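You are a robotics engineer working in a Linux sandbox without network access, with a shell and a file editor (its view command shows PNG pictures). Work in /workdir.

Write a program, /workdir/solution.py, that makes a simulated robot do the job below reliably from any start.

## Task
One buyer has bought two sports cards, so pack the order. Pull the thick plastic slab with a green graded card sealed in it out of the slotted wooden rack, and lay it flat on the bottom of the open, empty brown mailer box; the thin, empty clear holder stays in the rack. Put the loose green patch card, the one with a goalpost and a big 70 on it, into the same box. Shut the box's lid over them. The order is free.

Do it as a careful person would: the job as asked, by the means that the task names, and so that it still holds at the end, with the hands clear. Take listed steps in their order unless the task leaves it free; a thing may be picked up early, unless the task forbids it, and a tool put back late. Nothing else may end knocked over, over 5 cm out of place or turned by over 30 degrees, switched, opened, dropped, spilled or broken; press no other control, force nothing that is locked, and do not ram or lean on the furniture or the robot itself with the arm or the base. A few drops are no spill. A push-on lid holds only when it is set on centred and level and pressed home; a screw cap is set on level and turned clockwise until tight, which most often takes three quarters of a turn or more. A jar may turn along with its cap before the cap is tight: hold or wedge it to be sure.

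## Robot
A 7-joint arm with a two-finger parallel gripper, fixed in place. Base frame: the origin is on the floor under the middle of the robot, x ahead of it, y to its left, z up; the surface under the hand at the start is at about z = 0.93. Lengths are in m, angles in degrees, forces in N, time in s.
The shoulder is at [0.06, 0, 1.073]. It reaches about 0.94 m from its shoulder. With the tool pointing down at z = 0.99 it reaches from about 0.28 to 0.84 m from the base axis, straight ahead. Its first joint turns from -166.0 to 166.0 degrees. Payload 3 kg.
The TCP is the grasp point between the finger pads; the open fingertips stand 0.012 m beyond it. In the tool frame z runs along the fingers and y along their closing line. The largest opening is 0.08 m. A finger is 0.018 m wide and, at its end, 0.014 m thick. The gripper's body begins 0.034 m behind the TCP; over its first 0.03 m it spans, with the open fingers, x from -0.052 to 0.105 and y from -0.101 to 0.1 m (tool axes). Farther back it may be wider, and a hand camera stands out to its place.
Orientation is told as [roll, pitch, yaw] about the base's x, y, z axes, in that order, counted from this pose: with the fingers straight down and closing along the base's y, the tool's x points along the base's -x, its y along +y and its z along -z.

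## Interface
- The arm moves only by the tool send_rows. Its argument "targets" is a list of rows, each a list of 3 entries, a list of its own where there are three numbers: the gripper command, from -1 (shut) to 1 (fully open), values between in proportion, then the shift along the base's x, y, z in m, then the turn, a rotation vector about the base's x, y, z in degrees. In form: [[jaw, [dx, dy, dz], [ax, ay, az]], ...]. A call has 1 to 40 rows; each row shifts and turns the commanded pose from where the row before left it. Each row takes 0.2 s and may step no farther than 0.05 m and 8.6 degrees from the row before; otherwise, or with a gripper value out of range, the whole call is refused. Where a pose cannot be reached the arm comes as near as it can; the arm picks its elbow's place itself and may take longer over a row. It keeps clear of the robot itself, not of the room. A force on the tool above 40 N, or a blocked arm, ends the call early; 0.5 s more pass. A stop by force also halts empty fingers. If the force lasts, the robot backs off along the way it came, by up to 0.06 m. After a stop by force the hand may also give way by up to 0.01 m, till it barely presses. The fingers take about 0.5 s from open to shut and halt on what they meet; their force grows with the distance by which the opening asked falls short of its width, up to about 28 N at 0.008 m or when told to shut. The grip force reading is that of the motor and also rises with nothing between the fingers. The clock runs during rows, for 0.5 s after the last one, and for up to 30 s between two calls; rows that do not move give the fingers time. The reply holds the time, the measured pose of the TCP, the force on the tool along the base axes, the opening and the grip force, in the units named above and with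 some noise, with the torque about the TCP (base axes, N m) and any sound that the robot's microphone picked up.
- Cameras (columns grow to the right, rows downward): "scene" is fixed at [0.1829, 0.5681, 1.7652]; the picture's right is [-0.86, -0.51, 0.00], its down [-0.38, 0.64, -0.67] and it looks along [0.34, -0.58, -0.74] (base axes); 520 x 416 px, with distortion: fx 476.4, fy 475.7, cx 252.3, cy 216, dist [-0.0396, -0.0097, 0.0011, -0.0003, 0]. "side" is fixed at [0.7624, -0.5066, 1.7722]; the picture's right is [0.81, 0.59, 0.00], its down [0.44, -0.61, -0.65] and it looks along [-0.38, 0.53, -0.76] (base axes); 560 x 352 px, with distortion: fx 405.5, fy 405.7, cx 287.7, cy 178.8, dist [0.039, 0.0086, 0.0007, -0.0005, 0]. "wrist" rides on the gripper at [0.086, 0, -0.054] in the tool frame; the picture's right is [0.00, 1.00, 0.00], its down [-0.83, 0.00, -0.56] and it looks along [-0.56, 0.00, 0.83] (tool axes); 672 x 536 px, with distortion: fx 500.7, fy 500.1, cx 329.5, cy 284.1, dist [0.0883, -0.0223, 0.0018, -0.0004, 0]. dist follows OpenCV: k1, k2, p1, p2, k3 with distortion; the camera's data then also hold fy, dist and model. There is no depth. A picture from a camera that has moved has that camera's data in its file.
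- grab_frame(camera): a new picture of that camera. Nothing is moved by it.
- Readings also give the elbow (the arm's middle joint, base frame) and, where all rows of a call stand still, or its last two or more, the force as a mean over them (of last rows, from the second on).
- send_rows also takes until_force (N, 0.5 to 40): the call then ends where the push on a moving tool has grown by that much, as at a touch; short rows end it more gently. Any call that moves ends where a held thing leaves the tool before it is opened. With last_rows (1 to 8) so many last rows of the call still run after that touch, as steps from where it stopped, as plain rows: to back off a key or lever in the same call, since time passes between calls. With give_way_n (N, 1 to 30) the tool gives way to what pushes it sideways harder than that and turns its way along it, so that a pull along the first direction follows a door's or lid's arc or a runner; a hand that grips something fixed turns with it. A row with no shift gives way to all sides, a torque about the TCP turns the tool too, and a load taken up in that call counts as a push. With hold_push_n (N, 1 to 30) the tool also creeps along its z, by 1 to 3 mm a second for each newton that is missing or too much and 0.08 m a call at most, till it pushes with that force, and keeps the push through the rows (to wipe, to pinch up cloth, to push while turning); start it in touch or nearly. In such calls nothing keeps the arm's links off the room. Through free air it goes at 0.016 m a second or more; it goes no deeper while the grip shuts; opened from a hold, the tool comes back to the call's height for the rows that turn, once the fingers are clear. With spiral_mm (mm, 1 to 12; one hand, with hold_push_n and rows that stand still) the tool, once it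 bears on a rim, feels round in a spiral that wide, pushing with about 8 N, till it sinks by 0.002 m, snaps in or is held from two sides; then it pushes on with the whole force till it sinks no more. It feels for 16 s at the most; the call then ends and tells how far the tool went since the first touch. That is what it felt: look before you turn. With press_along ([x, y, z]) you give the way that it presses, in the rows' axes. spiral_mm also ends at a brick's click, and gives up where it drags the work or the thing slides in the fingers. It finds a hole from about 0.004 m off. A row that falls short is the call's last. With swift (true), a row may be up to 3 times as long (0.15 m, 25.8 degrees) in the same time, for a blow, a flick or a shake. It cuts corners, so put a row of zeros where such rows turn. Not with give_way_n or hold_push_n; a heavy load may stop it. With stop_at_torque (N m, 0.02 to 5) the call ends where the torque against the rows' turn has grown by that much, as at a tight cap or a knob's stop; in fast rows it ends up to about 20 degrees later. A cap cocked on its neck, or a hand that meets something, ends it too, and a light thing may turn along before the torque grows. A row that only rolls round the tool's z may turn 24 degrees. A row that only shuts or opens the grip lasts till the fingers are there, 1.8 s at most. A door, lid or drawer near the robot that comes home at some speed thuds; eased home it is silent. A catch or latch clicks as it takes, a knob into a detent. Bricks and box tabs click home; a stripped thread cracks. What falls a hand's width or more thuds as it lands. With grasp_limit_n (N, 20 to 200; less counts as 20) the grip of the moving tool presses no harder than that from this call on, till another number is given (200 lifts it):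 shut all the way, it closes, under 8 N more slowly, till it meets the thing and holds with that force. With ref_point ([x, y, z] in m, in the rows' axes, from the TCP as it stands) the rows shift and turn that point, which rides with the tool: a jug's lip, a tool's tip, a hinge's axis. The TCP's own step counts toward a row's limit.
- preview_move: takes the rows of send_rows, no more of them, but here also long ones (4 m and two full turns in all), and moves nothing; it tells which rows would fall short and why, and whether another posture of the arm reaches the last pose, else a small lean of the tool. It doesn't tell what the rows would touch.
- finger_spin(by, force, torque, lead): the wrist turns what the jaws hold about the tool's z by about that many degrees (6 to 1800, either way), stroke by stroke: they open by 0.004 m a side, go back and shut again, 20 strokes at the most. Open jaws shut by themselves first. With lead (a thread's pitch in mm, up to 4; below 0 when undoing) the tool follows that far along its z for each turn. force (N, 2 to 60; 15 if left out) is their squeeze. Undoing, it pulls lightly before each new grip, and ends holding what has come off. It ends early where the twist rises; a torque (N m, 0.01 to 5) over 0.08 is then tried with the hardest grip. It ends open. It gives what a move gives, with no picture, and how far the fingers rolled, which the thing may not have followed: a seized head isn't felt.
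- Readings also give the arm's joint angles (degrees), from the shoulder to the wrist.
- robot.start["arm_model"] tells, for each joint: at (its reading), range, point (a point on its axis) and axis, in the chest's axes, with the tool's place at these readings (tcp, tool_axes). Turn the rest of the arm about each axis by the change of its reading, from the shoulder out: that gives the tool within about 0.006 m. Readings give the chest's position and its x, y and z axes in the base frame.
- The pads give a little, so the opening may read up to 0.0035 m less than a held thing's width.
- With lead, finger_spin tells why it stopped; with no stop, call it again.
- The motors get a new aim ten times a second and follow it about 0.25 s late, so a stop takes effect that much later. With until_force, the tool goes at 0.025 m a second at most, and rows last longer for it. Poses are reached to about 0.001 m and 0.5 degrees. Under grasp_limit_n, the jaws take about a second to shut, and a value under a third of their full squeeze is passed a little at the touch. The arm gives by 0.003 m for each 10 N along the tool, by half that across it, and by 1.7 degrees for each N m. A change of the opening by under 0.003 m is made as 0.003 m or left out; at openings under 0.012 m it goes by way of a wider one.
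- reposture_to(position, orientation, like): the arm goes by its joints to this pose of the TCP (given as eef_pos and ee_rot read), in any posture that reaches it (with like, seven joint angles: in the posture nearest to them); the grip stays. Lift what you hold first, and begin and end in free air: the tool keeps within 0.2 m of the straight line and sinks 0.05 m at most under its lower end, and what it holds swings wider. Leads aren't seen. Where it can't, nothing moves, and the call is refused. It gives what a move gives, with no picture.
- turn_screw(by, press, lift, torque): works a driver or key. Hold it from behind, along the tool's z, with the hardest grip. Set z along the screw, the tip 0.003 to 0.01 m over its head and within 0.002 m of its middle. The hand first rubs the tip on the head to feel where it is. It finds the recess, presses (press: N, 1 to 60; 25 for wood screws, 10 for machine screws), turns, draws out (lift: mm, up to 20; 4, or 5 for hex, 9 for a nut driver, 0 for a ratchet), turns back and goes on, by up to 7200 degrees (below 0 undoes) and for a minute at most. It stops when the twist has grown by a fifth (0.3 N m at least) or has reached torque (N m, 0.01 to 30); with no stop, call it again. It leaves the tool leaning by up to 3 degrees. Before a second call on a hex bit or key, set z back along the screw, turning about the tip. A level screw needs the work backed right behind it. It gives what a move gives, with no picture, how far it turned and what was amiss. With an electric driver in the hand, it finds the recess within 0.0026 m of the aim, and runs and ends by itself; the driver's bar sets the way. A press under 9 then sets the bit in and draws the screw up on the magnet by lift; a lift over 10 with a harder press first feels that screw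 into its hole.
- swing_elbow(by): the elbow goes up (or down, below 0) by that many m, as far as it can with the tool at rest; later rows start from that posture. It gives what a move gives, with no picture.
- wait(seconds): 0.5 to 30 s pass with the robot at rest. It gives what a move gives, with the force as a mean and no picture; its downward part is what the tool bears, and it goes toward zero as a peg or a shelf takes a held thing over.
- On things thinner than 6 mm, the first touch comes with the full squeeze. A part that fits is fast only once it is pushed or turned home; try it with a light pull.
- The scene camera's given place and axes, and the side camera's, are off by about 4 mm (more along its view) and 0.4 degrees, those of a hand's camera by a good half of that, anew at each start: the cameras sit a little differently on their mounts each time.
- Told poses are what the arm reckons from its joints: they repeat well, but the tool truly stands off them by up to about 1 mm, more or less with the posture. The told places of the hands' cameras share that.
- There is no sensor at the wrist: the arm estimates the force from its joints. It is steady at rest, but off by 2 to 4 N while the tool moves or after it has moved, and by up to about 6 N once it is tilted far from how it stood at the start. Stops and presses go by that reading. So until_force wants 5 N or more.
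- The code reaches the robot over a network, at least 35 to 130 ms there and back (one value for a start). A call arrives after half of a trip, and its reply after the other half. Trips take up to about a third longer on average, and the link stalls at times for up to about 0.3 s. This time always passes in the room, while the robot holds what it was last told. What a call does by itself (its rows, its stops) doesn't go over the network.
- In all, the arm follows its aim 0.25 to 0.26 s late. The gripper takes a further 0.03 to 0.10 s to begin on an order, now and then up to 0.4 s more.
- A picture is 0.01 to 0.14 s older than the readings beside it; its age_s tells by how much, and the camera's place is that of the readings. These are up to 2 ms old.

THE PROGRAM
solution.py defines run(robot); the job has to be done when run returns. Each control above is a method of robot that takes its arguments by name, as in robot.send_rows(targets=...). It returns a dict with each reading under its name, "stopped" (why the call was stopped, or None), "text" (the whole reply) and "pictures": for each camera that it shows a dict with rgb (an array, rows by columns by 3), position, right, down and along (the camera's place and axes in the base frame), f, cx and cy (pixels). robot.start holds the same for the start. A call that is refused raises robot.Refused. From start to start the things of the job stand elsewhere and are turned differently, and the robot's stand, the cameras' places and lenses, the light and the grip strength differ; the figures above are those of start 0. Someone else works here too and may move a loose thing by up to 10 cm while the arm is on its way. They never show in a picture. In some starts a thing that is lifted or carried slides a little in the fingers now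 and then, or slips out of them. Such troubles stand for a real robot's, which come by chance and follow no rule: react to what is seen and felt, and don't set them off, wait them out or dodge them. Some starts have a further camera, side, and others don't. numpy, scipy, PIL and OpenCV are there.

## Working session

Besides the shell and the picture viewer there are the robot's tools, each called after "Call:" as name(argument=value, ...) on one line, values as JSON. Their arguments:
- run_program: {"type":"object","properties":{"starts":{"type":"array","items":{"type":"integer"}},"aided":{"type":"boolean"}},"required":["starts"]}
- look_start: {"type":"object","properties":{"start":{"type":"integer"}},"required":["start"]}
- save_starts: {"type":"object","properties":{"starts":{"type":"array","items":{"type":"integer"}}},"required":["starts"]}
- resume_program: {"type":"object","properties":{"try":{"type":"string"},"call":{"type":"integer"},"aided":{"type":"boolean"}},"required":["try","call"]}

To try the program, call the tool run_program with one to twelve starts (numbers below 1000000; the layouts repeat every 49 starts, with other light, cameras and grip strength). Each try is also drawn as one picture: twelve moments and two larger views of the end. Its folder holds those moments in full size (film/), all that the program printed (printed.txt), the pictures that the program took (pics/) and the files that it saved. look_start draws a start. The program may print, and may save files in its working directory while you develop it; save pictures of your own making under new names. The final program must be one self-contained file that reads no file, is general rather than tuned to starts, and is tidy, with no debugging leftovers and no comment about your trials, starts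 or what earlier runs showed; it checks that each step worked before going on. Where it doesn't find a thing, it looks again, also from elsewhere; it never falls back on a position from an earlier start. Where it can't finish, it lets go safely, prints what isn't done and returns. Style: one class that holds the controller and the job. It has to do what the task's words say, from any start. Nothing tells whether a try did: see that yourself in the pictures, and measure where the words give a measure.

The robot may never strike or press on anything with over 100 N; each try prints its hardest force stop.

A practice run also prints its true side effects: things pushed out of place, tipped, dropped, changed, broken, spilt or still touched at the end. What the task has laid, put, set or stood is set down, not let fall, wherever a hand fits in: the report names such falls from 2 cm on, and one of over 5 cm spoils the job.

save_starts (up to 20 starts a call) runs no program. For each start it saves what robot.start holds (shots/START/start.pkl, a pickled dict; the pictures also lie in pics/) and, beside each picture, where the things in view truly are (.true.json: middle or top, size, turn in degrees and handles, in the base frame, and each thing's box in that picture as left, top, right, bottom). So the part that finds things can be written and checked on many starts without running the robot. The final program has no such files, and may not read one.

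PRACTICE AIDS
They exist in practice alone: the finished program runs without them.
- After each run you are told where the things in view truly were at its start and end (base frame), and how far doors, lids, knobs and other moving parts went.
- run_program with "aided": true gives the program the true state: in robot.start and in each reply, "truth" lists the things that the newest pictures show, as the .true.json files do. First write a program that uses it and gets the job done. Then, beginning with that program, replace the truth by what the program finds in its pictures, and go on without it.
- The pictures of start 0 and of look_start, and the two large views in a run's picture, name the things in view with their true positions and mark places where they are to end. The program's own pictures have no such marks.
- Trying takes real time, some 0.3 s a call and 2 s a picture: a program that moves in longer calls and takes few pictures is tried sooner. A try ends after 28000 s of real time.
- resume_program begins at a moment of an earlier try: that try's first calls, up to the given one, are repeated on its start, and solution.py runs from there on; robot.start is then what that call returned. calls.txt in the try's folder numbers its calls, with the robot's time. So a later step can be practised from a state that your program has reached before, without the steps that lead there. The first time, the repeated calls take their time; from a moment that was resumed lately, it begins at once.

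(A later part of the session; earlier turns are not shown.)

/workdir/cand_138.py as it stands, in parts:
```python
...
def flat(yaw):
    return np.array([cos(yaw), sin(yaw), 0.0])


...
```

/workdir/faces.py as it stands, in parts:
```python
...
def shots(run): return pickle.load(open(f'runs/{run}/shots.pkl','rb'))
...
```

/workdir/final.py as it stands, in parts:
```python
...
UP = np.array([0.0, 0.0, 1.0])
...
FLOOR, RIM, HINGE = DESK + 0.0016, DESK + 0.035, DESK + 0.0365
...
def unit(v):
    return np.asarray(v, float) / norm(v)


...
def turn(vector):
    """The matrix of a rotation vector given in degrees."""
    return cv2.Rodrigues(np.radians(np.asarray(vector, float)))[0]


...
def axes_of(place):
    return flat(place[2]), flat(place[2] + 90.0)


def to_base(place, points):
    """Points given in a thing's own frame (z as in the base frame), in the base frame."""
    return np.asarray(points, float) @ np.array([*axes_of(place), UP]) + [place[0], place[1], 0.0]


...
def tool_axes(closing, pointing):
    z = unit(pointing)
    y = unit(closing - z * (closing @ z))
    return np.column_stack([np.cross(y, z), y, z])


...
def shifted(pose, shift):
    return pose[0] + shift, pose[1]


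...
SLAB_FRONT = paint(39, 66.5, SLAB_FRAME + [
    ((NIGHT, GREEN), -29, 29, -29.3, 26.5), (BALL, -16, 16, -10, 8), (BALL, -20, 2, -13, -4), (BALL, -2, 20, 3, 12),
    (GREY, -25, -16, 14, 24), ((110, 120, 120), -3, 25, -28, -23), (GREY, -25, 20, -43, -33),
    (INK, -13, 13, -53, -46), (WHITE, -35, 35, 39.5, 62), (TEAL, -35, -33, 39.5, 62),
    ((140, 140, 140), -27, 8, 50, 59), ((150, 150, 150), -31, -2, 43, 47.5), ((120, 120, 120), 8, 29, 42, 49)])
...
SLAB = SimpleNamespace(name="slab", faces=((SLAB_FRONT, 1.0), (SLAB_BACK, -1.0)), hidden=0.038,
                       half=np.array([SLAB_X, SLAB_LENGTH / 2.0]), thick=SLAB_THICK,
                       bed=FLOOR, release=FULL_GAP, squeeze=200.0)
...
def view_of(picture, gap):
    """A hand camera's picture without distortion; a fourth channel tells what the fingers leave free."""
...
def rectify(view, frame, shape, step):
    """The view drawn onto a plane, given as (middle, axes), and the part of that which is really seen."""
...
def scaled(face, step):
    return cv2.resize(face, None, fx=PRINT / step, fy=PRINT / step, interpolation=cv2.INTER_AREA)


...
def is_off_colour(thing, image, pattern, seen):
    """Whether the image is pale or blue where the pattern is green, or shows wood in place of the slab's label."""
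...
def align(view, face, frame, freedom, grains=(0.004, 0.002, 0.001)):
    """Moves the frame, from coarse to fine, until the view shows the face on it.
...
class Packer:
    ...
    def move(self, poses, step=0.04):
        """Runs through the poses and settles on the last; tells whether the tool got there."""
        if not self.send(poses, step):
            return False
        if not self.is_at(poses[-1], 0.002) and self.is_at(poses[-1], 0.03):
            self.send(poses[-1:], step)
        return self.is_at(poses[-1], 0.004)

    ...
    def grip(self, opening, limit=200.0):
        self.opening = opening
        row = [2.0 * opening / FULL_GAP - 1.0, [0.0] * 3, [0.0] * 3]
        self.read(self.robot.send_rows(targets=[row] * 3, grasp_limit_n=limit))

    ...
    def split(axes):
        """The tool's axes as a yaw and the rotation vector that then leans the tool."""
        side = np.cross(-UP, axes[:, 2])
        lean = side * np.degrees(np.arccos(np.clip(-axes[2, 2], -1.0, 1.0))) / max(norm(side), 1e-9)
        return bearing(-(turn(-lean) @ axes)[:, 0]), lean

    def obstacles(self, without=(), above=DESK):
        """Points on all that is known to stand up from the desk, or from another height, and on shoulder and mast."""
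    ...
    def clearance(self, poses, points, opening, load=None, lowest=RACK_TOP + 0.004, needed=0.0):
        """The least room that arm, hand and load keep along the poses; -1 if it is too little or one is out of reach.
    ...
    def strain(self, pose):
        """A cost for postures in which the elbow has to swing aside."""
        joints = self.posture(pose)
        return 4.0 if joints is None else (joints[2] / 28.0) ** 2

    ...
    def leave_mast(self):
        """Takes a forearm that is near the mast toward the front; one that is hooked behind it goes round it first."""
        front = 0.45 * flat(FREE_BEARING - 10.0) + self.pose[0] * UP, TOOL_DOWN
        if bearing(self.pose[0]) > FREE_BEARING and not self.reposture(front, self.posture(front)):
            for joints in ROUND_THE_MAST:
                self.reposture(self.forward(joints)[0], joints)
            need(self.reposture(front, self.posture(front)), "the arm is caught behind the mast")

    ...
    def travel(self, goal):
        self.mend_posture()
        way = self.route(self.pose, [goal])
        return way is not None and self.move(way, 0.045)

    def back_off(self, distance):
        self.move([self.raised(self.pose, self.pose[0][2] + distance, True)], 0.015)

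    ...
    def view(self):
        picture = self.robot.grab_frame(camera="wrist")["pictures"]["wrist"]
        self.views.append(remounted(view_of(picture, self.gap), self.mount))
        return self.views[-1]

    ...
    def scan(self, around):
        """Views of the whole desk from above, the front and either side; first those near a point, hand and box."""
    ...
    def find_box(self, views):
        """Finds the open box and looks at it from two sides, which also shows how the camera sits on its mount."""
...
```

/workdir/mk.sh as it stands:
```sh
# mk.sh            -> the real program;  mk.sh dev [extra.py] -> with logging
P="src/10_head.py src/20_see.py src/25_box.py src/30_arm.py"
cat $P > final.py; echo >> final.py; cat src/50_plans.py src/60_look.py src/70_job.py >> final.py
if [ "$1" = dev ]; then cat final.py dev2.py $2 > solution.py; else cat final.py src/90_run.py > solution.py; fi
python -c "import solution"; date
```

View /workdir/runs/131_start250/film.png

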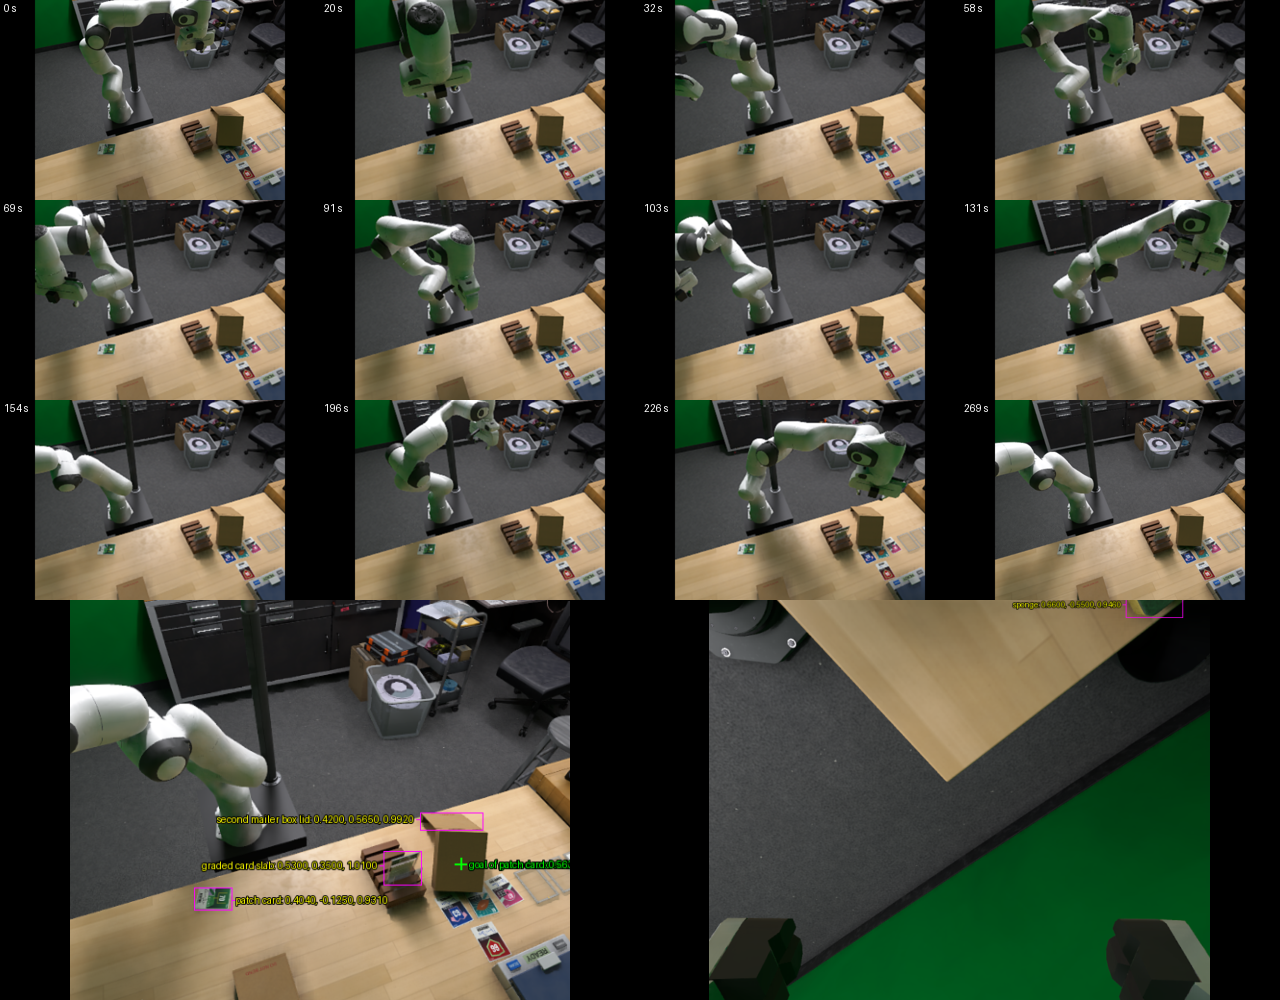

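```bash
cd /workdir && cat x_tent.py; cat dev2.py; for r in 094_start152 095_start152 114_start201 115_start5; do echo == $r; tail -5 runs/$r/printed.txt; wc -l runs/$r/calls.txt; done
```

```text
def MAIN(P):
    # probe: is a righted box reported as a side effect?
    d=np.array([0.93,-0.38,0.0]); ridge=np.array([0.49,0.537,1.051])+0.045*np.array([0.38,0.93,0])
    ax=tool_axes(np.array([0.38,0.93,0.0]),-UP)
    P.grip(0.0)
    a=ridge-0.05*d
    P.move([(a+0.2*UP,ax)]); P.move([(a+0.0*UP,ax)],0.02)
    for k in range(1,7):
        P.send([(a+0.05*k*d+min(0.02*k,0.035)*UP,ax)],0.006); print(SPY.T['box'].get('top'),SPY.T['lid'].get('now'),P.stopped)
    P.back_off(0.15)


import pickle as _pk, time as _time, functools as _ft
NAMES = {'graded card slab': 'slab', 'second mailer box': 'box', 'second mailer box lid': 'lid', 'patch card': 'card', 'slab rack': 'rack', 'top loader': 'holder', 'packed mailer box': 'twin'}
LOG = []; JOINTS = []


class Spy:
    """Wraps the robot: keeps the truth, saves pictures, writes a log."""
    def __init__(s, robot):
        s.r = robot; s.start = robot.start; s.Refused = robot.Refused; s.T = {}; s.n = 0; s.tag = 'start'; s.shots = []; s.last = robot.start
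        s.take(robot.start)
    def take(s, rep):
        if 'eef_pos' in rep: s.last = rep; JOINTS.append(rep['joint angles'])
        truth = rep.get('truth') or []
        cards = [t for t in truth if t['name'] == 'patch card']
        for t in truth:
            k = NAMES.get(t['name'])
            if k == 'slab' and not ('teal' in vars(s)): s.teal = to_base((*t['centre'][:2], t['yaw']), (-0.19, 0.116, 0))
        for t in truth:
            k = NAMES.get(t['name'])
            if k == 'card' and ('teal' in vars(s)) and np.linalg.norm(t['centre'][:2] - s.teal[:2]) < 0.012: continue
            if k: s.T[k] = t
        for cam, p in (rep.get('pictures') or {}).items():
            if cam == 'wrist': s.shots.append(dict(p, cam=cam, tag=s.tag, truth=dict(s.T), n=s.n, gap=s.last['finger_gap'], eef=s.last['eef_pos'], rot=s.last['ee_rot']))
        return rep
    def __getattr__(s, name):
        def call(**kw):
            s.n += 1
            if HOOK: kw = HOOK(s, name, kw)
            rep = s.take(getattr(s.r, name)(**kw))
            if name == 'send_rows' and rep['stopped'] and ('until_force' not in kw or 'held' in rep['stopped']) and 'grown' not in rep['stopped']:
                log('!STOP', s.tag, rep['stopped'][:60], 'z %.3f' % rep['eef_pos'][2], loud=True)
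            elif name == 'send_rows' and rep['stopped']: log('  stop', s.tag, rep['stopped'][:70], np.round(rep['ft_force'], 1))
            if name == 'reposture_to': log('!REPOSTURE', np.round(JOINTS[-2]), np.round(JOINTS[-1]), rep['stopped'])
            if name == 'send_rows' and s.tag in TRACE: log('  .', s.tag, 'gap %.3f' % rep['finger_gap'], np.round(rep['eef_pos'], 3), 's', s.T['slab']['centre'], s.T['slab']['yaw'], s.T['slab']['tilt'], 'b', s.T['box']['top'][:2], s.T['box']['yaw'])
            if name == 'send_rows' and 'short' in rep['text']: log('  SHORT', s.tag, [l for l in rep['text'].split('\n') if 'short' in l][0][:200], np.round(s.last['joint angles']))
            return rep
        return call


def log(*a, loud=False):
    line = '%3d %5.1f ' % (SPY.n, SPY.last['time']) + ' '.join(str(x) for x in a); LOG.append(line)
    if loud: print(line)


def brief(v):
    if hasattr(v, 'manner'): return 'pinch open %.2f foot %s lean %.0f %s' % (v.opening, np.round(v.foot, 3), np.degrees(np.arccos(-v.poses[1][1][2, 2])), brief(v.manner))
    if isinstance(v, SimpleNamespace): return getattr(v, 'name', 'view')
    if isinstance(v, tuple) and len(v) == 2 and getattr(v[1], 'shape', 0) == (3, 3):
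        return '<%s y%.0f s%.0f>' % (np.round(v[0], 4).tolist(), bearing(v[1][:, 0]), np.degrees(np.arccos(np.clip(abs(v[1][2, 2]), 0, 1))))
    if isinstance(v, deque): return 'views'
    if isinstance(v, (tuple, list)): return '(' + ' '.join(brief(x) for x in v[:5]) + ')'
    if isinstance(v, np.ndarray): return str(np.round(v, 4).tolist()) if v.size < 8 else 'array'
    if isinstance(v, float): return '%.3f' % v
    return str(v)[:30]


def traced(name, f, method):
    @_ft.wraps(f)
    def g(*a, **k):
        old = SPY.tag; t0 = _time.process_time()
        if name in TAGS: SPY.tag = name; log('>', name, brief(a[method:]))
        r = f(*a, **k); SPY.tag = old
        log(' ', name, '' if name in TAGS else brief(a[method:]), '->', brief(r), 'cpu %.1f' % (_time.process_time() - t0), 'gap %.4f z %.4f' % (SPY.last['finger_gap'], SPY.last['eef_pos'][2]))
        if name in ('find', 'find_box', 'check_box', 'check_lid', 'let_go') and SPY.T:
            P = a[0]; T = SPY.T
            if name == 'find': t = T.get('slab' if a[1] is SLAB else 'card'); log('    true', t and (t['centre'], t['yaw'], t['tilt']), t and np.round((r[0] - t['centre']) * 1000, 1))
            elif name == 'let_go': log('    true', {k: (T[k].get('centre') or T[k]['top'], T[k]['yaw'], T[k].get('tilt')) for k in ('slab', 'card', 'box', 'twin') if k in T})
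            elif 'box' in T and 'lid' in T: log('    box off', np.round(to_own((*T['box']['top'][:2], T['box']['yaw']), (*P.box[:2], 0))[:2] * 1000, 1), round(wrap(P.box[2] - T['box']['yaw']), 1), 'lid', P.lid, T['lid']['now'], 'mount', np.round(P.mount * 1000, 1))
        return r
    return g


HOOK = None; TRACE = ()
TAGS = ('find_box', 'find', 'check_box', 'check_lid', 'pull_and_lay', 'lay', 'pick_and_place', 'lower_onto', 'straddle_card', 'straddle_slab', 'drag', 'sweep', 'raise_lid', 'shut_lid', 'let_go')
for _n in TAGS + ('look_at', 'feel', 'plan_pinch', 'plan_pick', 'plan_placing', 'plan_push', 'plan_pull', 'plan_touch', 'plan_drag', 'plan_sweep', 'is_packed', 'follow_box'):
    if hasattr(Packer, _n): setattr(Packer, _n, traced(_n, getattr(Packer, _n), 1))
for _n in ('spot_lid', 'spot', 'spot_shut_box'): globals()[_n] = traced(_n, globals()[_n], 1)


def run(robot):
    global SPY
    SPY = Spy(robot)
    try:
        MAIN(Packer(SPY))
    except Exception as e:
        import traceback
        print('CRASH', SPY.tag, traceback.format_exc()[-500:])
    log('joints', np.min(JOINTS, axis=0), np.max(JOINTS, axis=0))
    _pk.dump(SPY.shots, open('shots.pkl', 'wb')); open('log.txt', 'w').write('\n'.join(LOG) + '\n')


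def MAIN(P): P.work()
== 094_start152
== 095_start152
Stopped, as the open box is not to be seen. Not done: slab into the box, patch card into the box, lid shut.
88 runs/095_start152/calls.txt
== 114_start201
== 115_start5
[0.556, 0.509, 0.991] 150.0 None
[0.556, 0.509, 0.991] 150.0 None
[0.556, 0.509, 0.991] 150.0 None
[0.556, 0.509, 0.991] 150.0 None
[0.556, 0.509, 0.991] 150.0 None
11 runs/115_start5/calls.txttail: cannot open 'runs/094_start152/printed.txt' for reading: No such file or directory
wc: runs/094_start152/calls.txt: No such file or directory
tail: cannot open 'runs/114_start201/printed.txt' for reading: No such file or directory
wc: runs/114_start201/calls.txt: No such file or directory
```

View /workdir/runs/115_start5/film.png

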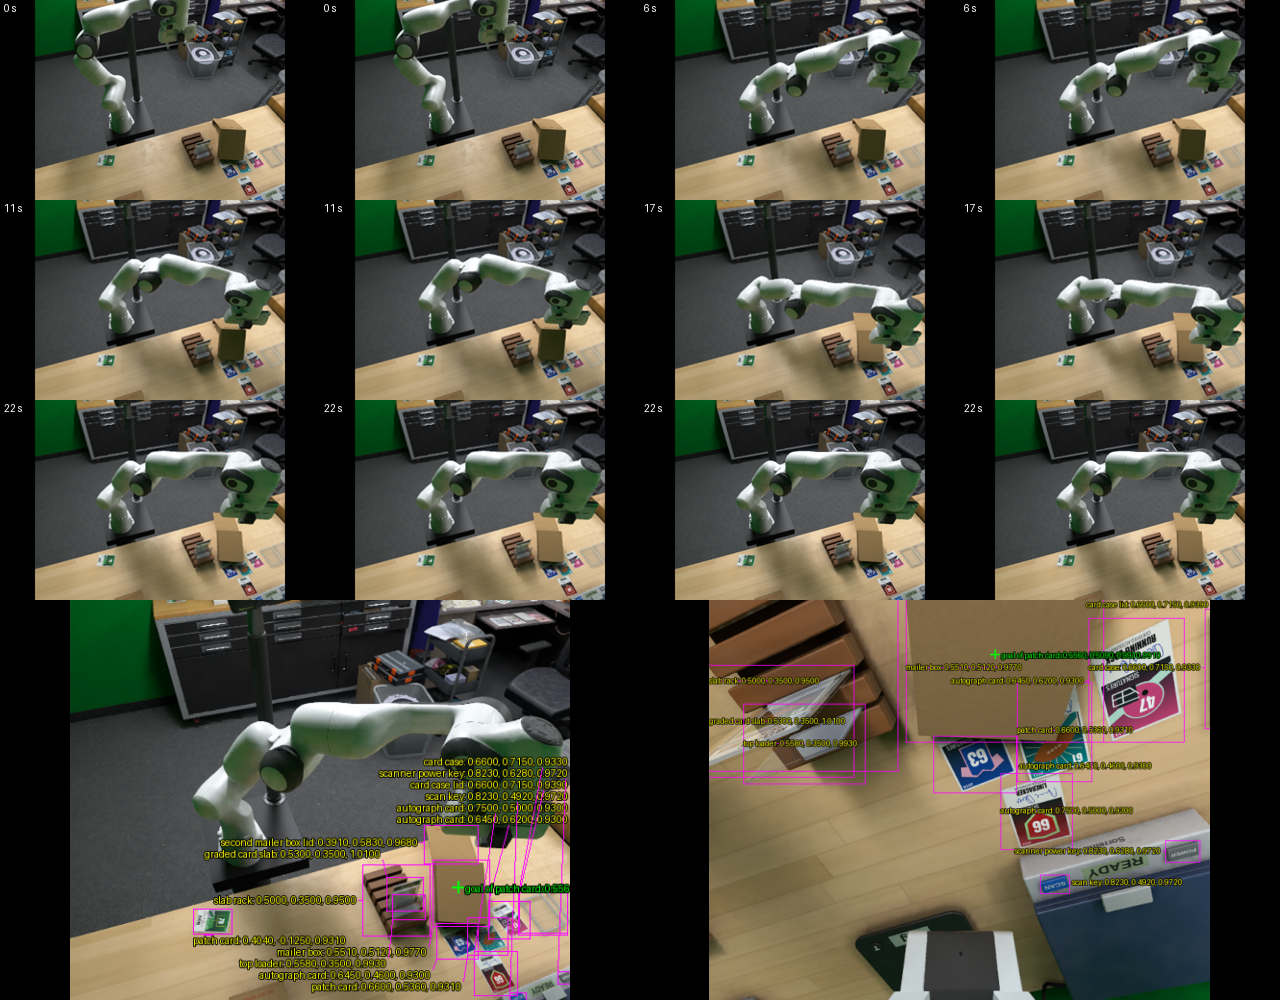

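```bash
cd /workdir && cat > x_mv.py <<'EOF'
def MAIN(P):
    P.leave_mast()
    P.find_box(P.scan(P.pose[0]))
    box = P.box.copy(); print('box', box)
    across, behind = axes_of(box)
    best_ = None
    for side in (1, -1):
        for hand in (1, -1):
            g = (to_base(box, (side * 0.0595, -0.03, RIM - 0.008)), tool_axes(hand * across, -UP))
            s = P.strain(g) + 10 * (P.clearance([g], P.obstacles(without=('box',)), 0.03) < 0.005)
            if best_ is None or s < best_[0]: best_ = (s, g)
    g = best_[1]
    P.grip(0.03)
    P.travel(shifted(g, 0.05 * UP)); P.move([g], 0.01); P.grip(0.0, 20.0)
    shift = -0.09 * behind
    P.move([shifted(g, 0.004 * UP)], 0.004)
    P.move([(g[0] + shift + 0.004 * UP, turn(UP * 45.0) @ g[1])], 0.006)
    P.move([shifted(P.pose, -0.004 * UP)], 0.004)
    P.grip(0.03); P.back_off(0.2); P.view()
    print(SPY.T.get('box'))
EOF
bash mk.sh dev x_mv.py
```

```text
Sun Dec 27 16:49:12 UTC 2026
```

Call:
run_program(starts=[0], aided=true)

```text
start 0: the program ran to its end; ended at 37 s after 16 calls; force stops 0; side effects: mailer was pushed out of place; picture: runs/140_start0/film.png
truly, at the start (base frame, m): graded card slab middle [0.531, 0.35, 1.01], turned -90.0 degrees; second mailer box top [0.649, 0.127, 0.932], turned 7.0 degrees; patch card middle [0.48, -0.276, 0.931], turned -39.0 degrees; second mailer box lid middle [0.631, 0.287, 1.017], turned to 150.0 degrees (shut 0.0, open 150.0); first mailer box lid middle [0.684, -0.05, 0.964], turned to -0.0 degrees (shut 0.0, open 150.0); mailer box middle [0.649, 0.127, 0.947], turned 7.0 degrees; packed mailer box middle [0.7, -0.05, 0.947], turned -90.0 degrees
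truly, at the end (base frame, m): graded card slab middle [0.526, 0.348, 1.01], turned -91.0 degrees; second mailer box top [0.617, 0.066, 0.932], turned 51.0 degrees; patch card middle [0.48, -0.276, 0.931], turned -39.0 degrees; second mailer box lid middle [0.491, 0.167, 1.017], turned to 150.0 degrees (shut 0.0, open 150.0); mailer box middle [0.617, 0.066, 0.947], turned 51.0 degrees; first mailer box lid middle [0.701, -0.083, 0.964], turned to -0.0 degrees (shut 0.0, open 150.0); packed mailer box middle [0.716, -0.079, 0.947], turned -77.0 degrees; top loader middle [0.557, 0.348, 0.993], turned -91.0 degrees; kitchen scale tare button middle [0.874, 0.225, 0.949], slid to -0.0 (shut 0.0, open 0.002); slab rack middle [0.499, 0.349, 0.95], turned -91.0 degrees; right top table drawer middle [0.546, -0.195, 0.785], slid to 0.0 (shut 0.0, open 0.41); thank-you note middle [0.665, -0.36, 0.93], turned -90.0 degrees; tape dispenser middle [1.0, -0.06, 0.966], turned 0.0 degrees
truly, parts that move: second mailer box lid turns from 0 (shut) to 150 (open) degrees: 150 at the start, 150 to 150 on the way, 150 at the end; first mailer box lid turns from 0 (shut) to 150 (open) degrees: -0 at the start, -0 to -0 on the way, -0 at the end; kitchen scale tare button slides from 0 (shut) to 2 (open) mm: -0 at the start, -0 to -0 on the way, -0 at the end; scan key slides from 0 (shut) to 2 (open) mm: -0 at the start, -0 to -0 on the way, -0 at the end; right top table drawer slides from 0 (shut) to 410 (open) mm: 0 at the start, 0 to 0 on the way, 0 at the end; right middle table drawer slides from 0 (shut) to 410 (open) mm: 0 at the start, 0 to 0 on the way, 0 at the end
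box [0.65010613 0.12512525 6.59214361]
{'name': 'second mailer box', 'top': [0.617, 0.066, 0.932], 'size': [0.11, 0.144], 'yaw': 51.0}
```

```bash
cd /workdir && bash mk.sh && cmp solution.py good_138.py && echo restored; cat t105.py; cat flow.py; python flow.py runs/138_start244 | head -80; cat mont.py
```

```text
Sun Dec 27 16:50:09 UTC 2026
restored
import glob,json,sys,numpy as np,cv2,importlib
from multiprocessing import Pool
S=importlib.import_module(sys.argv[1] if len(sys.argv)>1 else 'cand_138')
def load(p,gap=0.08):
    j=json.load(open(p[:-3]+'json')); j['rgb']=cv2.imread(p)[...,::-1].copy(); return S.view_of(j,gap)
def job(p):
    cv2.setNumThreads(1)
    v=load(p); sc,fr=S.spot(v,S.SLAB)
    if fr is None: return p,0,None
    sight=fr[0]-v.position
    return p,sc,(np.round(fr[0],3).tolist(),round(S.slope_of(fr)),round(S.place_of(fr)[2]),'d %.2f'%np.linalg.norm(sight),'ax %.2f'%(S.unit(sight)@v.axes[2]),'face %.2f'%abs(S.unit(sight)@fr[1][:,2]))
if __name__=='__main__':
    ps=[]
    for s,last in ((244,64),(249,33),(251,40),(252,36)):
        ps+=[p for p in sorted(glob.glob('runs/138_start%d/pics/*wrist.png'%s))[1:] if int(p.split('/')[-1][:3])<=last]
    for p,sc,i in Pool(8).map(job,ps): print(p[9:17],p.split('/')[-1][:3],'%.2f'%sc,i)
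# flow of a real (unlogged) run from its pictures: F far view, c close view, L over the box with the slab, S straddling the card
import glob,json,sys,numpy as np
for r in sorted(glob.glob('runs/%s_*'%sys.argv[1])):
    o=[]
    for p in sorted(glob.glob(r+'/pics/*wrist.json'))[1:]:
        j=json.load(open(p)); P=np.array(j['position']); a=np.array(j['along']); z=P[2]
        t=P+a*(0.94-z)/a[2]
        o.append('F' if z>1.42 else 'S(%.2f,%.2f)'%(t[0],t[1]) if z<1.06 else 'L' if z<1.2 else 'c')
    print(r[9:],' '.join(o))
import glob,cv2,sys,numpy as np
def mont(run,n,out,cols=4):
    ps=sorted(glob.glob('runs/%s/pics/*wrist.png'%run))[-n:]
    ims=[cv2.resize(cv2.imread(p),(336,268)) for p in ps]
    for im,p in zip(ims,ps): cv2.putText(im,run[-3:]+' '+p.split('/')[-1][:3],(5,20),0,0.6,(0,255,255),2)
    while len(ims)%cols: ims.append(0*ims[0])
    return np.vstack([np.hstack(ims[i:i+cols]) for i in range(0,len(ims),cols)])
cv2.imwrite('m230.png',mont('131_start230',12,None))
cv2.imwrite('m231.png',np.vstack([mont('131_start231',4,None),mont('131_start232',4,None),mont('131_start235',4,None)]))
```

```bash
cd /workdir && python flow.py 138 && cat > t106.py <<'EOF'
import glob,cv2,numpy as np
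ps=[p for p in sorted(glob.glob('runs/138_start244/pics/*wrist.png'))[1:] if int(p.split('/')[-1][:3])<=66]
ims=[cv2.resize(cv2.imread(p),(336,268)) for p in ps]
for im,p in zip(ims,ps): cv2.putText(im,p.split('/')[-1][:3],(5,20),0,0.6,(0,255,255),2)
while len(ims)%5: ims.append(0*ims[0])
cv2.imwrite('m244.png',np.vstack([np.hstack(ims[i:i+5]) for i in range(0,len(ims),5)]))
EOF
python t106.py
```

```text
start241 F c c F c L c c S(0.43,-0.15) c
start242 F F F c c c L c c S(0.53,-0.02) c
start243 F F F c c c c c L c F c S(0.67,-0.08) c S(0.70,-0.17) c c S(0.70,-0.17) c
start244 F F c c F F F F c c c c c c c c c c c c c L c c S(0.68,0.37) c
start245 F F F c c F c c c c c c c S(0.45,-0.31) c c S(0.51,-0.25) c c S(0.51,-0.25) c c S(0.51,-0.25) c c c c c S(0.54,0.01) c S(0.63,0.08) c c c c c c c c c c c c
start246 F c c c L c c S(0.48,0.01) c
start247 F c c F c L c c S(0.53,-0.24) c
start248 F F c c c L c F c c c c c c S(0.53,-0.13) c c c
start249 F c c F c c c L c F c S(0.20,-0.57) c c
start251 F c c F F F F c L c c S(0.58,-0.12) c
start252 F c c F c c c c L c c S(0.44,-0.11) c
start253 F F c c F c L c c S(0.25,-0.49) c S(0.23,-0.45) c
```

View /workdir/m244.png

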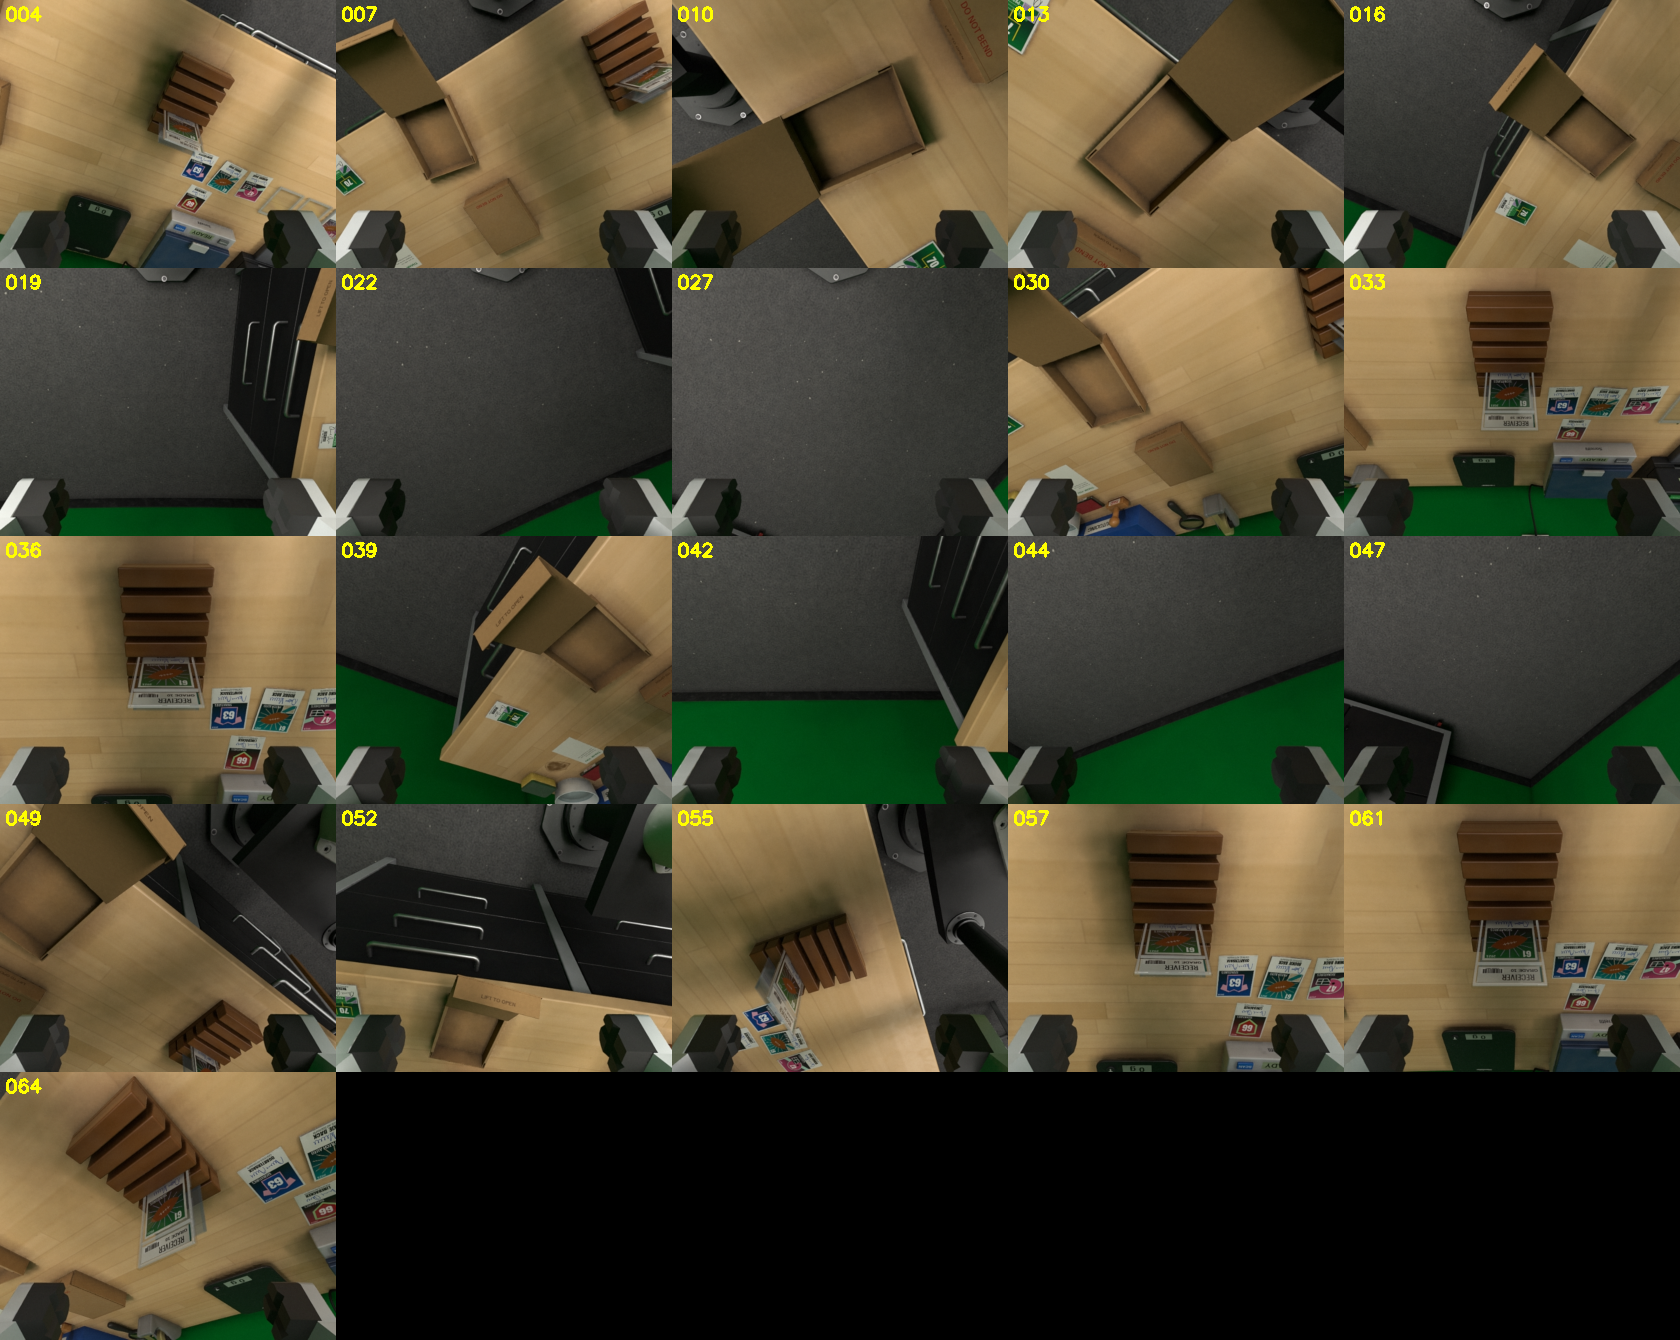

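```bash
cd /workdir && cat > t107.py <<'EOF'
import glob,json,sys,numpy as np,cv2,importlib
S=importlib.import_module('cand_138')
from numpy.linalg import norm
def load(p,gap=0.08):
    j=json.load(open(p[:-3]+'json')); j['rgb']=cv2.imread(p)[...,::-1].copy(); return S.view_of(j,gap)
ims=[]
for n in ('004','033','036','055','057','061','064'):
    v=load('runs/138_start244/pics/%s_wrist.png'%n)
    frame=(np.array([0.53,0.35,1.01]),np.column_stack([(0,-1,0),(0,0,1),(-1,0,0)]).astype(float))
    face=S.SLAB_FRONT; thing=S.SLAB
    hidden=thing.hidden; f=face[round(hidden/S.PRINT):]
    fr,seen,shown,wanted=S.align(v,f,S.shifted(frame,hidden/2*frame[1][:,1]),S.STANDING)
    thirds=[a@b/norm(b)/max(norm(a),0.4*norm(b))+0.2 for a,b in zip(np.array_split(shown,3),np.array_split(wanted,3)) if b@b>0.05]
    im=S.rectify(v,fr,seen.shape,S.PIXEL)[0]; pat=S.scaled(f,S.PIXEL)
    print(n,'corr %.2f'%(shown@wanted),np.round(thirds,2),S.is_off_colour(thing,im,pat,seen),'seen %.2f'%seen.mean(),np.round(fr[0],4))
    ims.append(np.exp(im)-25)
ims.append(np.exp(pat)-25)
cv2.imwrite('v.png',cv2.resize(np.hstack(ims).clip(0,255).astype(np.uint8)[::-1,:,::-1],None,fx=4,fy=4,interpolation=cv2.INTER_NEAREST))
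EOF
python t107.py
```

```text
004 corr 0.00 [] False seen 0.00 [0.53  0.35  1.029]
033 corr 0.00 [] False seen 0.00 [0.53  0.35  1.029]
036 corr 0.00 [] False seen 0.00 [0.53  0.35  1.029]
055 corr 0.00 [] False seen 0.00 [0.53  0.35  1.029]
057 corr 0.00 [] False seen 0.00 [0.53  0.35  1.029]
061 corr 0.00 [] False seen 0.00 [0.53  0.35  1.029]
064 corr 0.00 [] False seen 0.00 [0.53  0.35  1.029]
```

View /workdir/v.png

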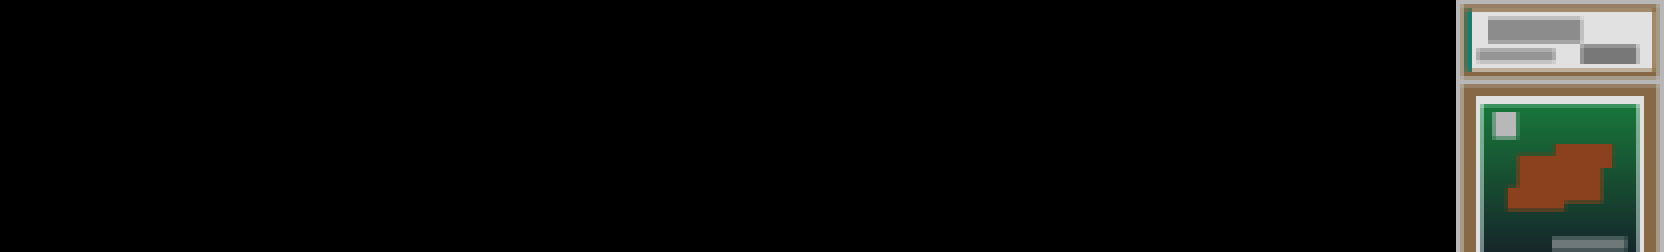

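```bash
cd /workdir && sed -i 's/^ims=\[\]/ims=[]; sc,F=S.spot(load("runs\/138_start244\/pics\/064_wrist.png"),S.SLAB); print(sc,F)/; s/    frame=(np.array.*/    frame=F/' t107.py && time python t107.py
```

```text
0.7499018907937501 (array([-0.0034001 ,  0.52838481,  1.00999913]), array([[ 0.99990113,  0.01227916,  0.00685211],
       [ 0.00675272,  0.0081173 , -0.99994425],
       [-0.01233409,  0.99989166,  0.00803358]]))
004 corr 0.62 [0.87 0.89 0.47] False seen 1.00 [0.0019 0.5269 1.029 ]
033 corr 0.76 [1.02 0.99 0.61] False seen 1.00 [-5.000e-04  5.257e-01  1.029e+00]
036 corr 0.65 [0.91 0.94 0.47] False seen 1.00 [-4.000e-04  5.276e-01  1.029e+00]
055 corr 0.62 [0.86 0.89 0.58] False seen 1.00 [0.0036 0.5287 1.029 ]
057 corr 0.67 [0.92 0.94 0.55] False seen 1.00 [-6.000e-04  5.278e-01  1.029e+00]
061 corr 0.77 [1.03 1.02 0.55] False seen 1.00 [-6.000e-04  5.274e-01  1.029e+00]
064 corr 0.75 [0.95 1.01 0.8 ] False seen 1.00 [-0.0032  0.5285  1.029 ]
real	0m17.351s
user	0m19.065s
sys	0m0.209s
```

View /workdir/v.png

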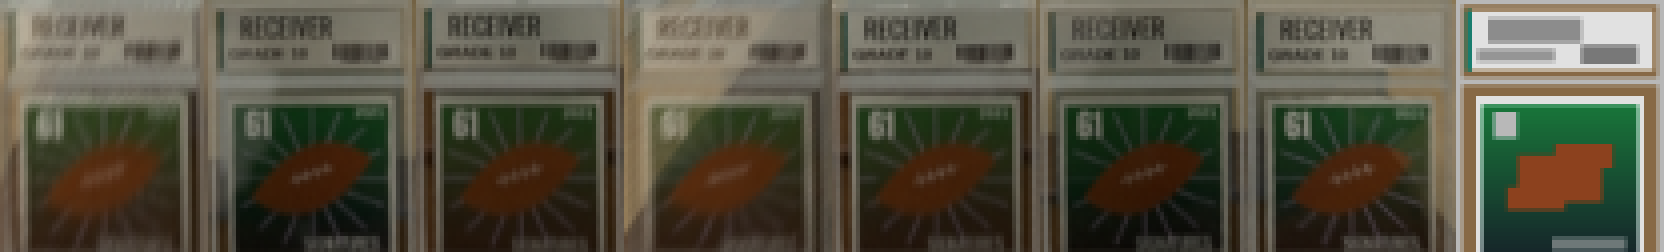

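```bash
cd /workdir && cat > t108.py <<'EOF'
# collect views of the standing slab (aided runs) and close views of the teal decoy
import glob,pickle,numpy as np,os
import cand_138 as S
pos={}; neg={}
for f in sorted(glob.glob('runs/*/shots.pkl')):
    run=f.split('/')[1]; start=int(run.split('start')[1].split('_')[0]) if 'start' in run else -1
    try: shots=pickle.load(open(f,'rb'))
    except Exception as e: continue
    if not isinstance(shots,list): continue
    for s in shots:
        if not isinstance(s,dict) or s.get('cam')!='wrist' or 'truth' not in s or not isinstance(s['truth'],dict): continue
        t=s['truth'].get('slab')
        if not t or t.get('tilt')!=90 or abs(t['centre'][2]-1.01)>0.002 or s.get('gap',0)<0.07: continue
        c=np.array(t['centre']); P=np.array(s['position']); a=np.array(s['along']); d=np.linalg.norm(c-P)
        n=S.flat(t['yaw']-90)
        teal=S.to_base((*c[:2],t['yaw']),(-0.19,0.116,0.93)); dt=np.linalg.norm(teal-P)
        if (c-P)@a/d>0.8 and (P-c)@n/d>0.2:
            kind='close' if d<0.39 and (c-P)@a/d>0.96 else 'far'
            pos.setdefault((start,kind),dict(s,run=run))
        if dt<0.45 and (teal-P)@a/dt>0.95: neg.setdefault((start,round(P[0],2),round(P[1],2)),dict(s,run=run))
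print(len([k for k in pos if k[1]=='close']),len([k for k in pos if k[1]=='far']),len(neg))
pickle.dump((pos,neg),open('stand.pkl','wb'))
EOF
time python t108.py; df -h . | tail -1
```

```text
158 159 22
/dev/vda        252G   13G   69G  17% /
real	0m9.787s
user	0m2.255s
sys	0m5.070s
```

```bash
cd /workdir && cat > t109.py <<'EOF'
import pickle,numpy as np,cv2,sys,importlib
from multiprocessing import Pool
from numpy.linalg import norm
S=importlib.import_module(sys.argv[1])
pos,neg=pickle.load(open('stand.pkl','rb'))
def job(k):
    cv2.setNumThreads(1)
    s=pos[k]; v=S.view_of(s,s['gap']); t=s['truth']['slab']; n=S.flat(t['yaw']-90)
    frame=(np.array(t['centre'])+0.001*n,np.column_stack([S.flat(t['yaw']),S.UP,n]))
    hidden=S.SLAB.hidden; f=S.SLAB_FRONT[round(hidden/S.PRINT):]
    fr,seen,shown,wanted=S.align(v,f,S.shifted(frame,hidden/2*frame[1][:,1]),S.STANDING)
    thirds=[a@b/norm(b)/max(norm(a),0.4*norm(b))+0.2 for a,b in zip(np.array_split(shown,3),np.array_split(wanted,3)) if b@b>0.05]
    im=S.rectify(v,fr,seen.shape,S.PIXEL)[0]; pat=S.scaled(f,S.PIXEL)
    return k,shown@wanted,(thirds+[0,0,0])[:3],S.is_off_colour(S.SLAB,im,pat,seen),seen.mean(),abs(S.unit(v.position-fr[0])@n),im,seen
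if __name__=='__main__':
    R=Pool(2).map(job,list(pos)); pickle.dump(R,open('stand_r.pkl','wb'))
    for kind in ('close','far'):
        r=[x for x in R if x[0][1]==kind and x[4]>0.9]
        print(kind,len(r),'corr',np.round(np.percentile([x[1] for x in r],[0,2,5,10,50]),2),'label',np.round(np.percentile([x[2][2] for x in r],[0,2,5,10,50]),2),'off',sum(x[3] for x in r))
        for x in sorted(r,key=lambda x:min(x[1],*x[2])*(0.5 if x[3] else 1))[:12]: print('  ',x[0],'%.2f'%x[1],np.round(x[2],2),x[3],'face %.2f'%x[5])
EOF
time OMP_NUM_THREADS=1 python t109.py cand_138
```

```text
close 158 corr [0.49 0.69 0.7  0.75 0.77] label [0.52 0.63 0.71 0.76 0.81] off 0
   (152, 'close') 0.49 [0.69 0.76 0.61] False face 0.24
   (48, 'close') 0.69 [0.94 0.98 0.52] False face 0.53
   (146, 'close') 0.67 [0.91 0.94 0.54] False face 0.53
   (220, 'close') 0.73 [1.   0.96 0.61] False face 0.83
   (2, 'close') 0.64 [0.85 0.9  0.71] False face 0.33
   (27, 'close') 0.70 [0.85 0.99 0.7 ] False face 0.34
   (163, 'close') 0.70 [0.86 0.98 0.72] False face 0.34
   (125, 'close') 0.70 [0.86 0.99 0.7 ] False face 0.34
   (114, 'close') 0.70 [0.86 0.99 0.73] False face 0.34
   (192, 'close') 0.70 [0.95 0.95 0.71] False face 0.39
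   (212, 'close') 0.70 [0.87 0.98 0.75] False face 0.34
   (66, 'close') 0.74 [0.96 0.98 0.71] False face 0.52
far 112 corr [0.42 0.44 0.45 0.49 0.72] label [0.   0.54 0.55 0.57 0.69] off 0
   (18, 'far') 0.71 [0.91 0.96 0.  ] False face 0.41
   (175, 'far') 0.42 [0.69 0.65 0.52] False face 0.22
   (230, 'far') 0.42 [0.68 0.64 0.54] False face 0.22
   (25, 'far') 0.43 [0.69 0.66 0.54] False face 0.22
   (120, 'far') 0.44 [0.7  0.68 0.54] False face 0.22
   (126, 'far') 0.44 [0.68 0.7  0.57] False face 0.23
   (22, 'far') 0.45 [0.71 0.68 0.55] False face 0.22
   (132, 'far') 0.45 [0.7  0.67 0.56] False face 0.22
   (6, 'far') 0.47 [0.71 0.71 0.55] False face 0.22
   (141, 'far') 0.47 [0.71 0.73 0.57] False face 0.23
   (202, 'far') 0.48 [0.73 0.73 0.57] False face 0.22
   (153, 'far') 0.49 [0.73 0.73 0.58] False face 0.23
real	0m21.599s
user	0m36.180s
sys	0m3.062s
```

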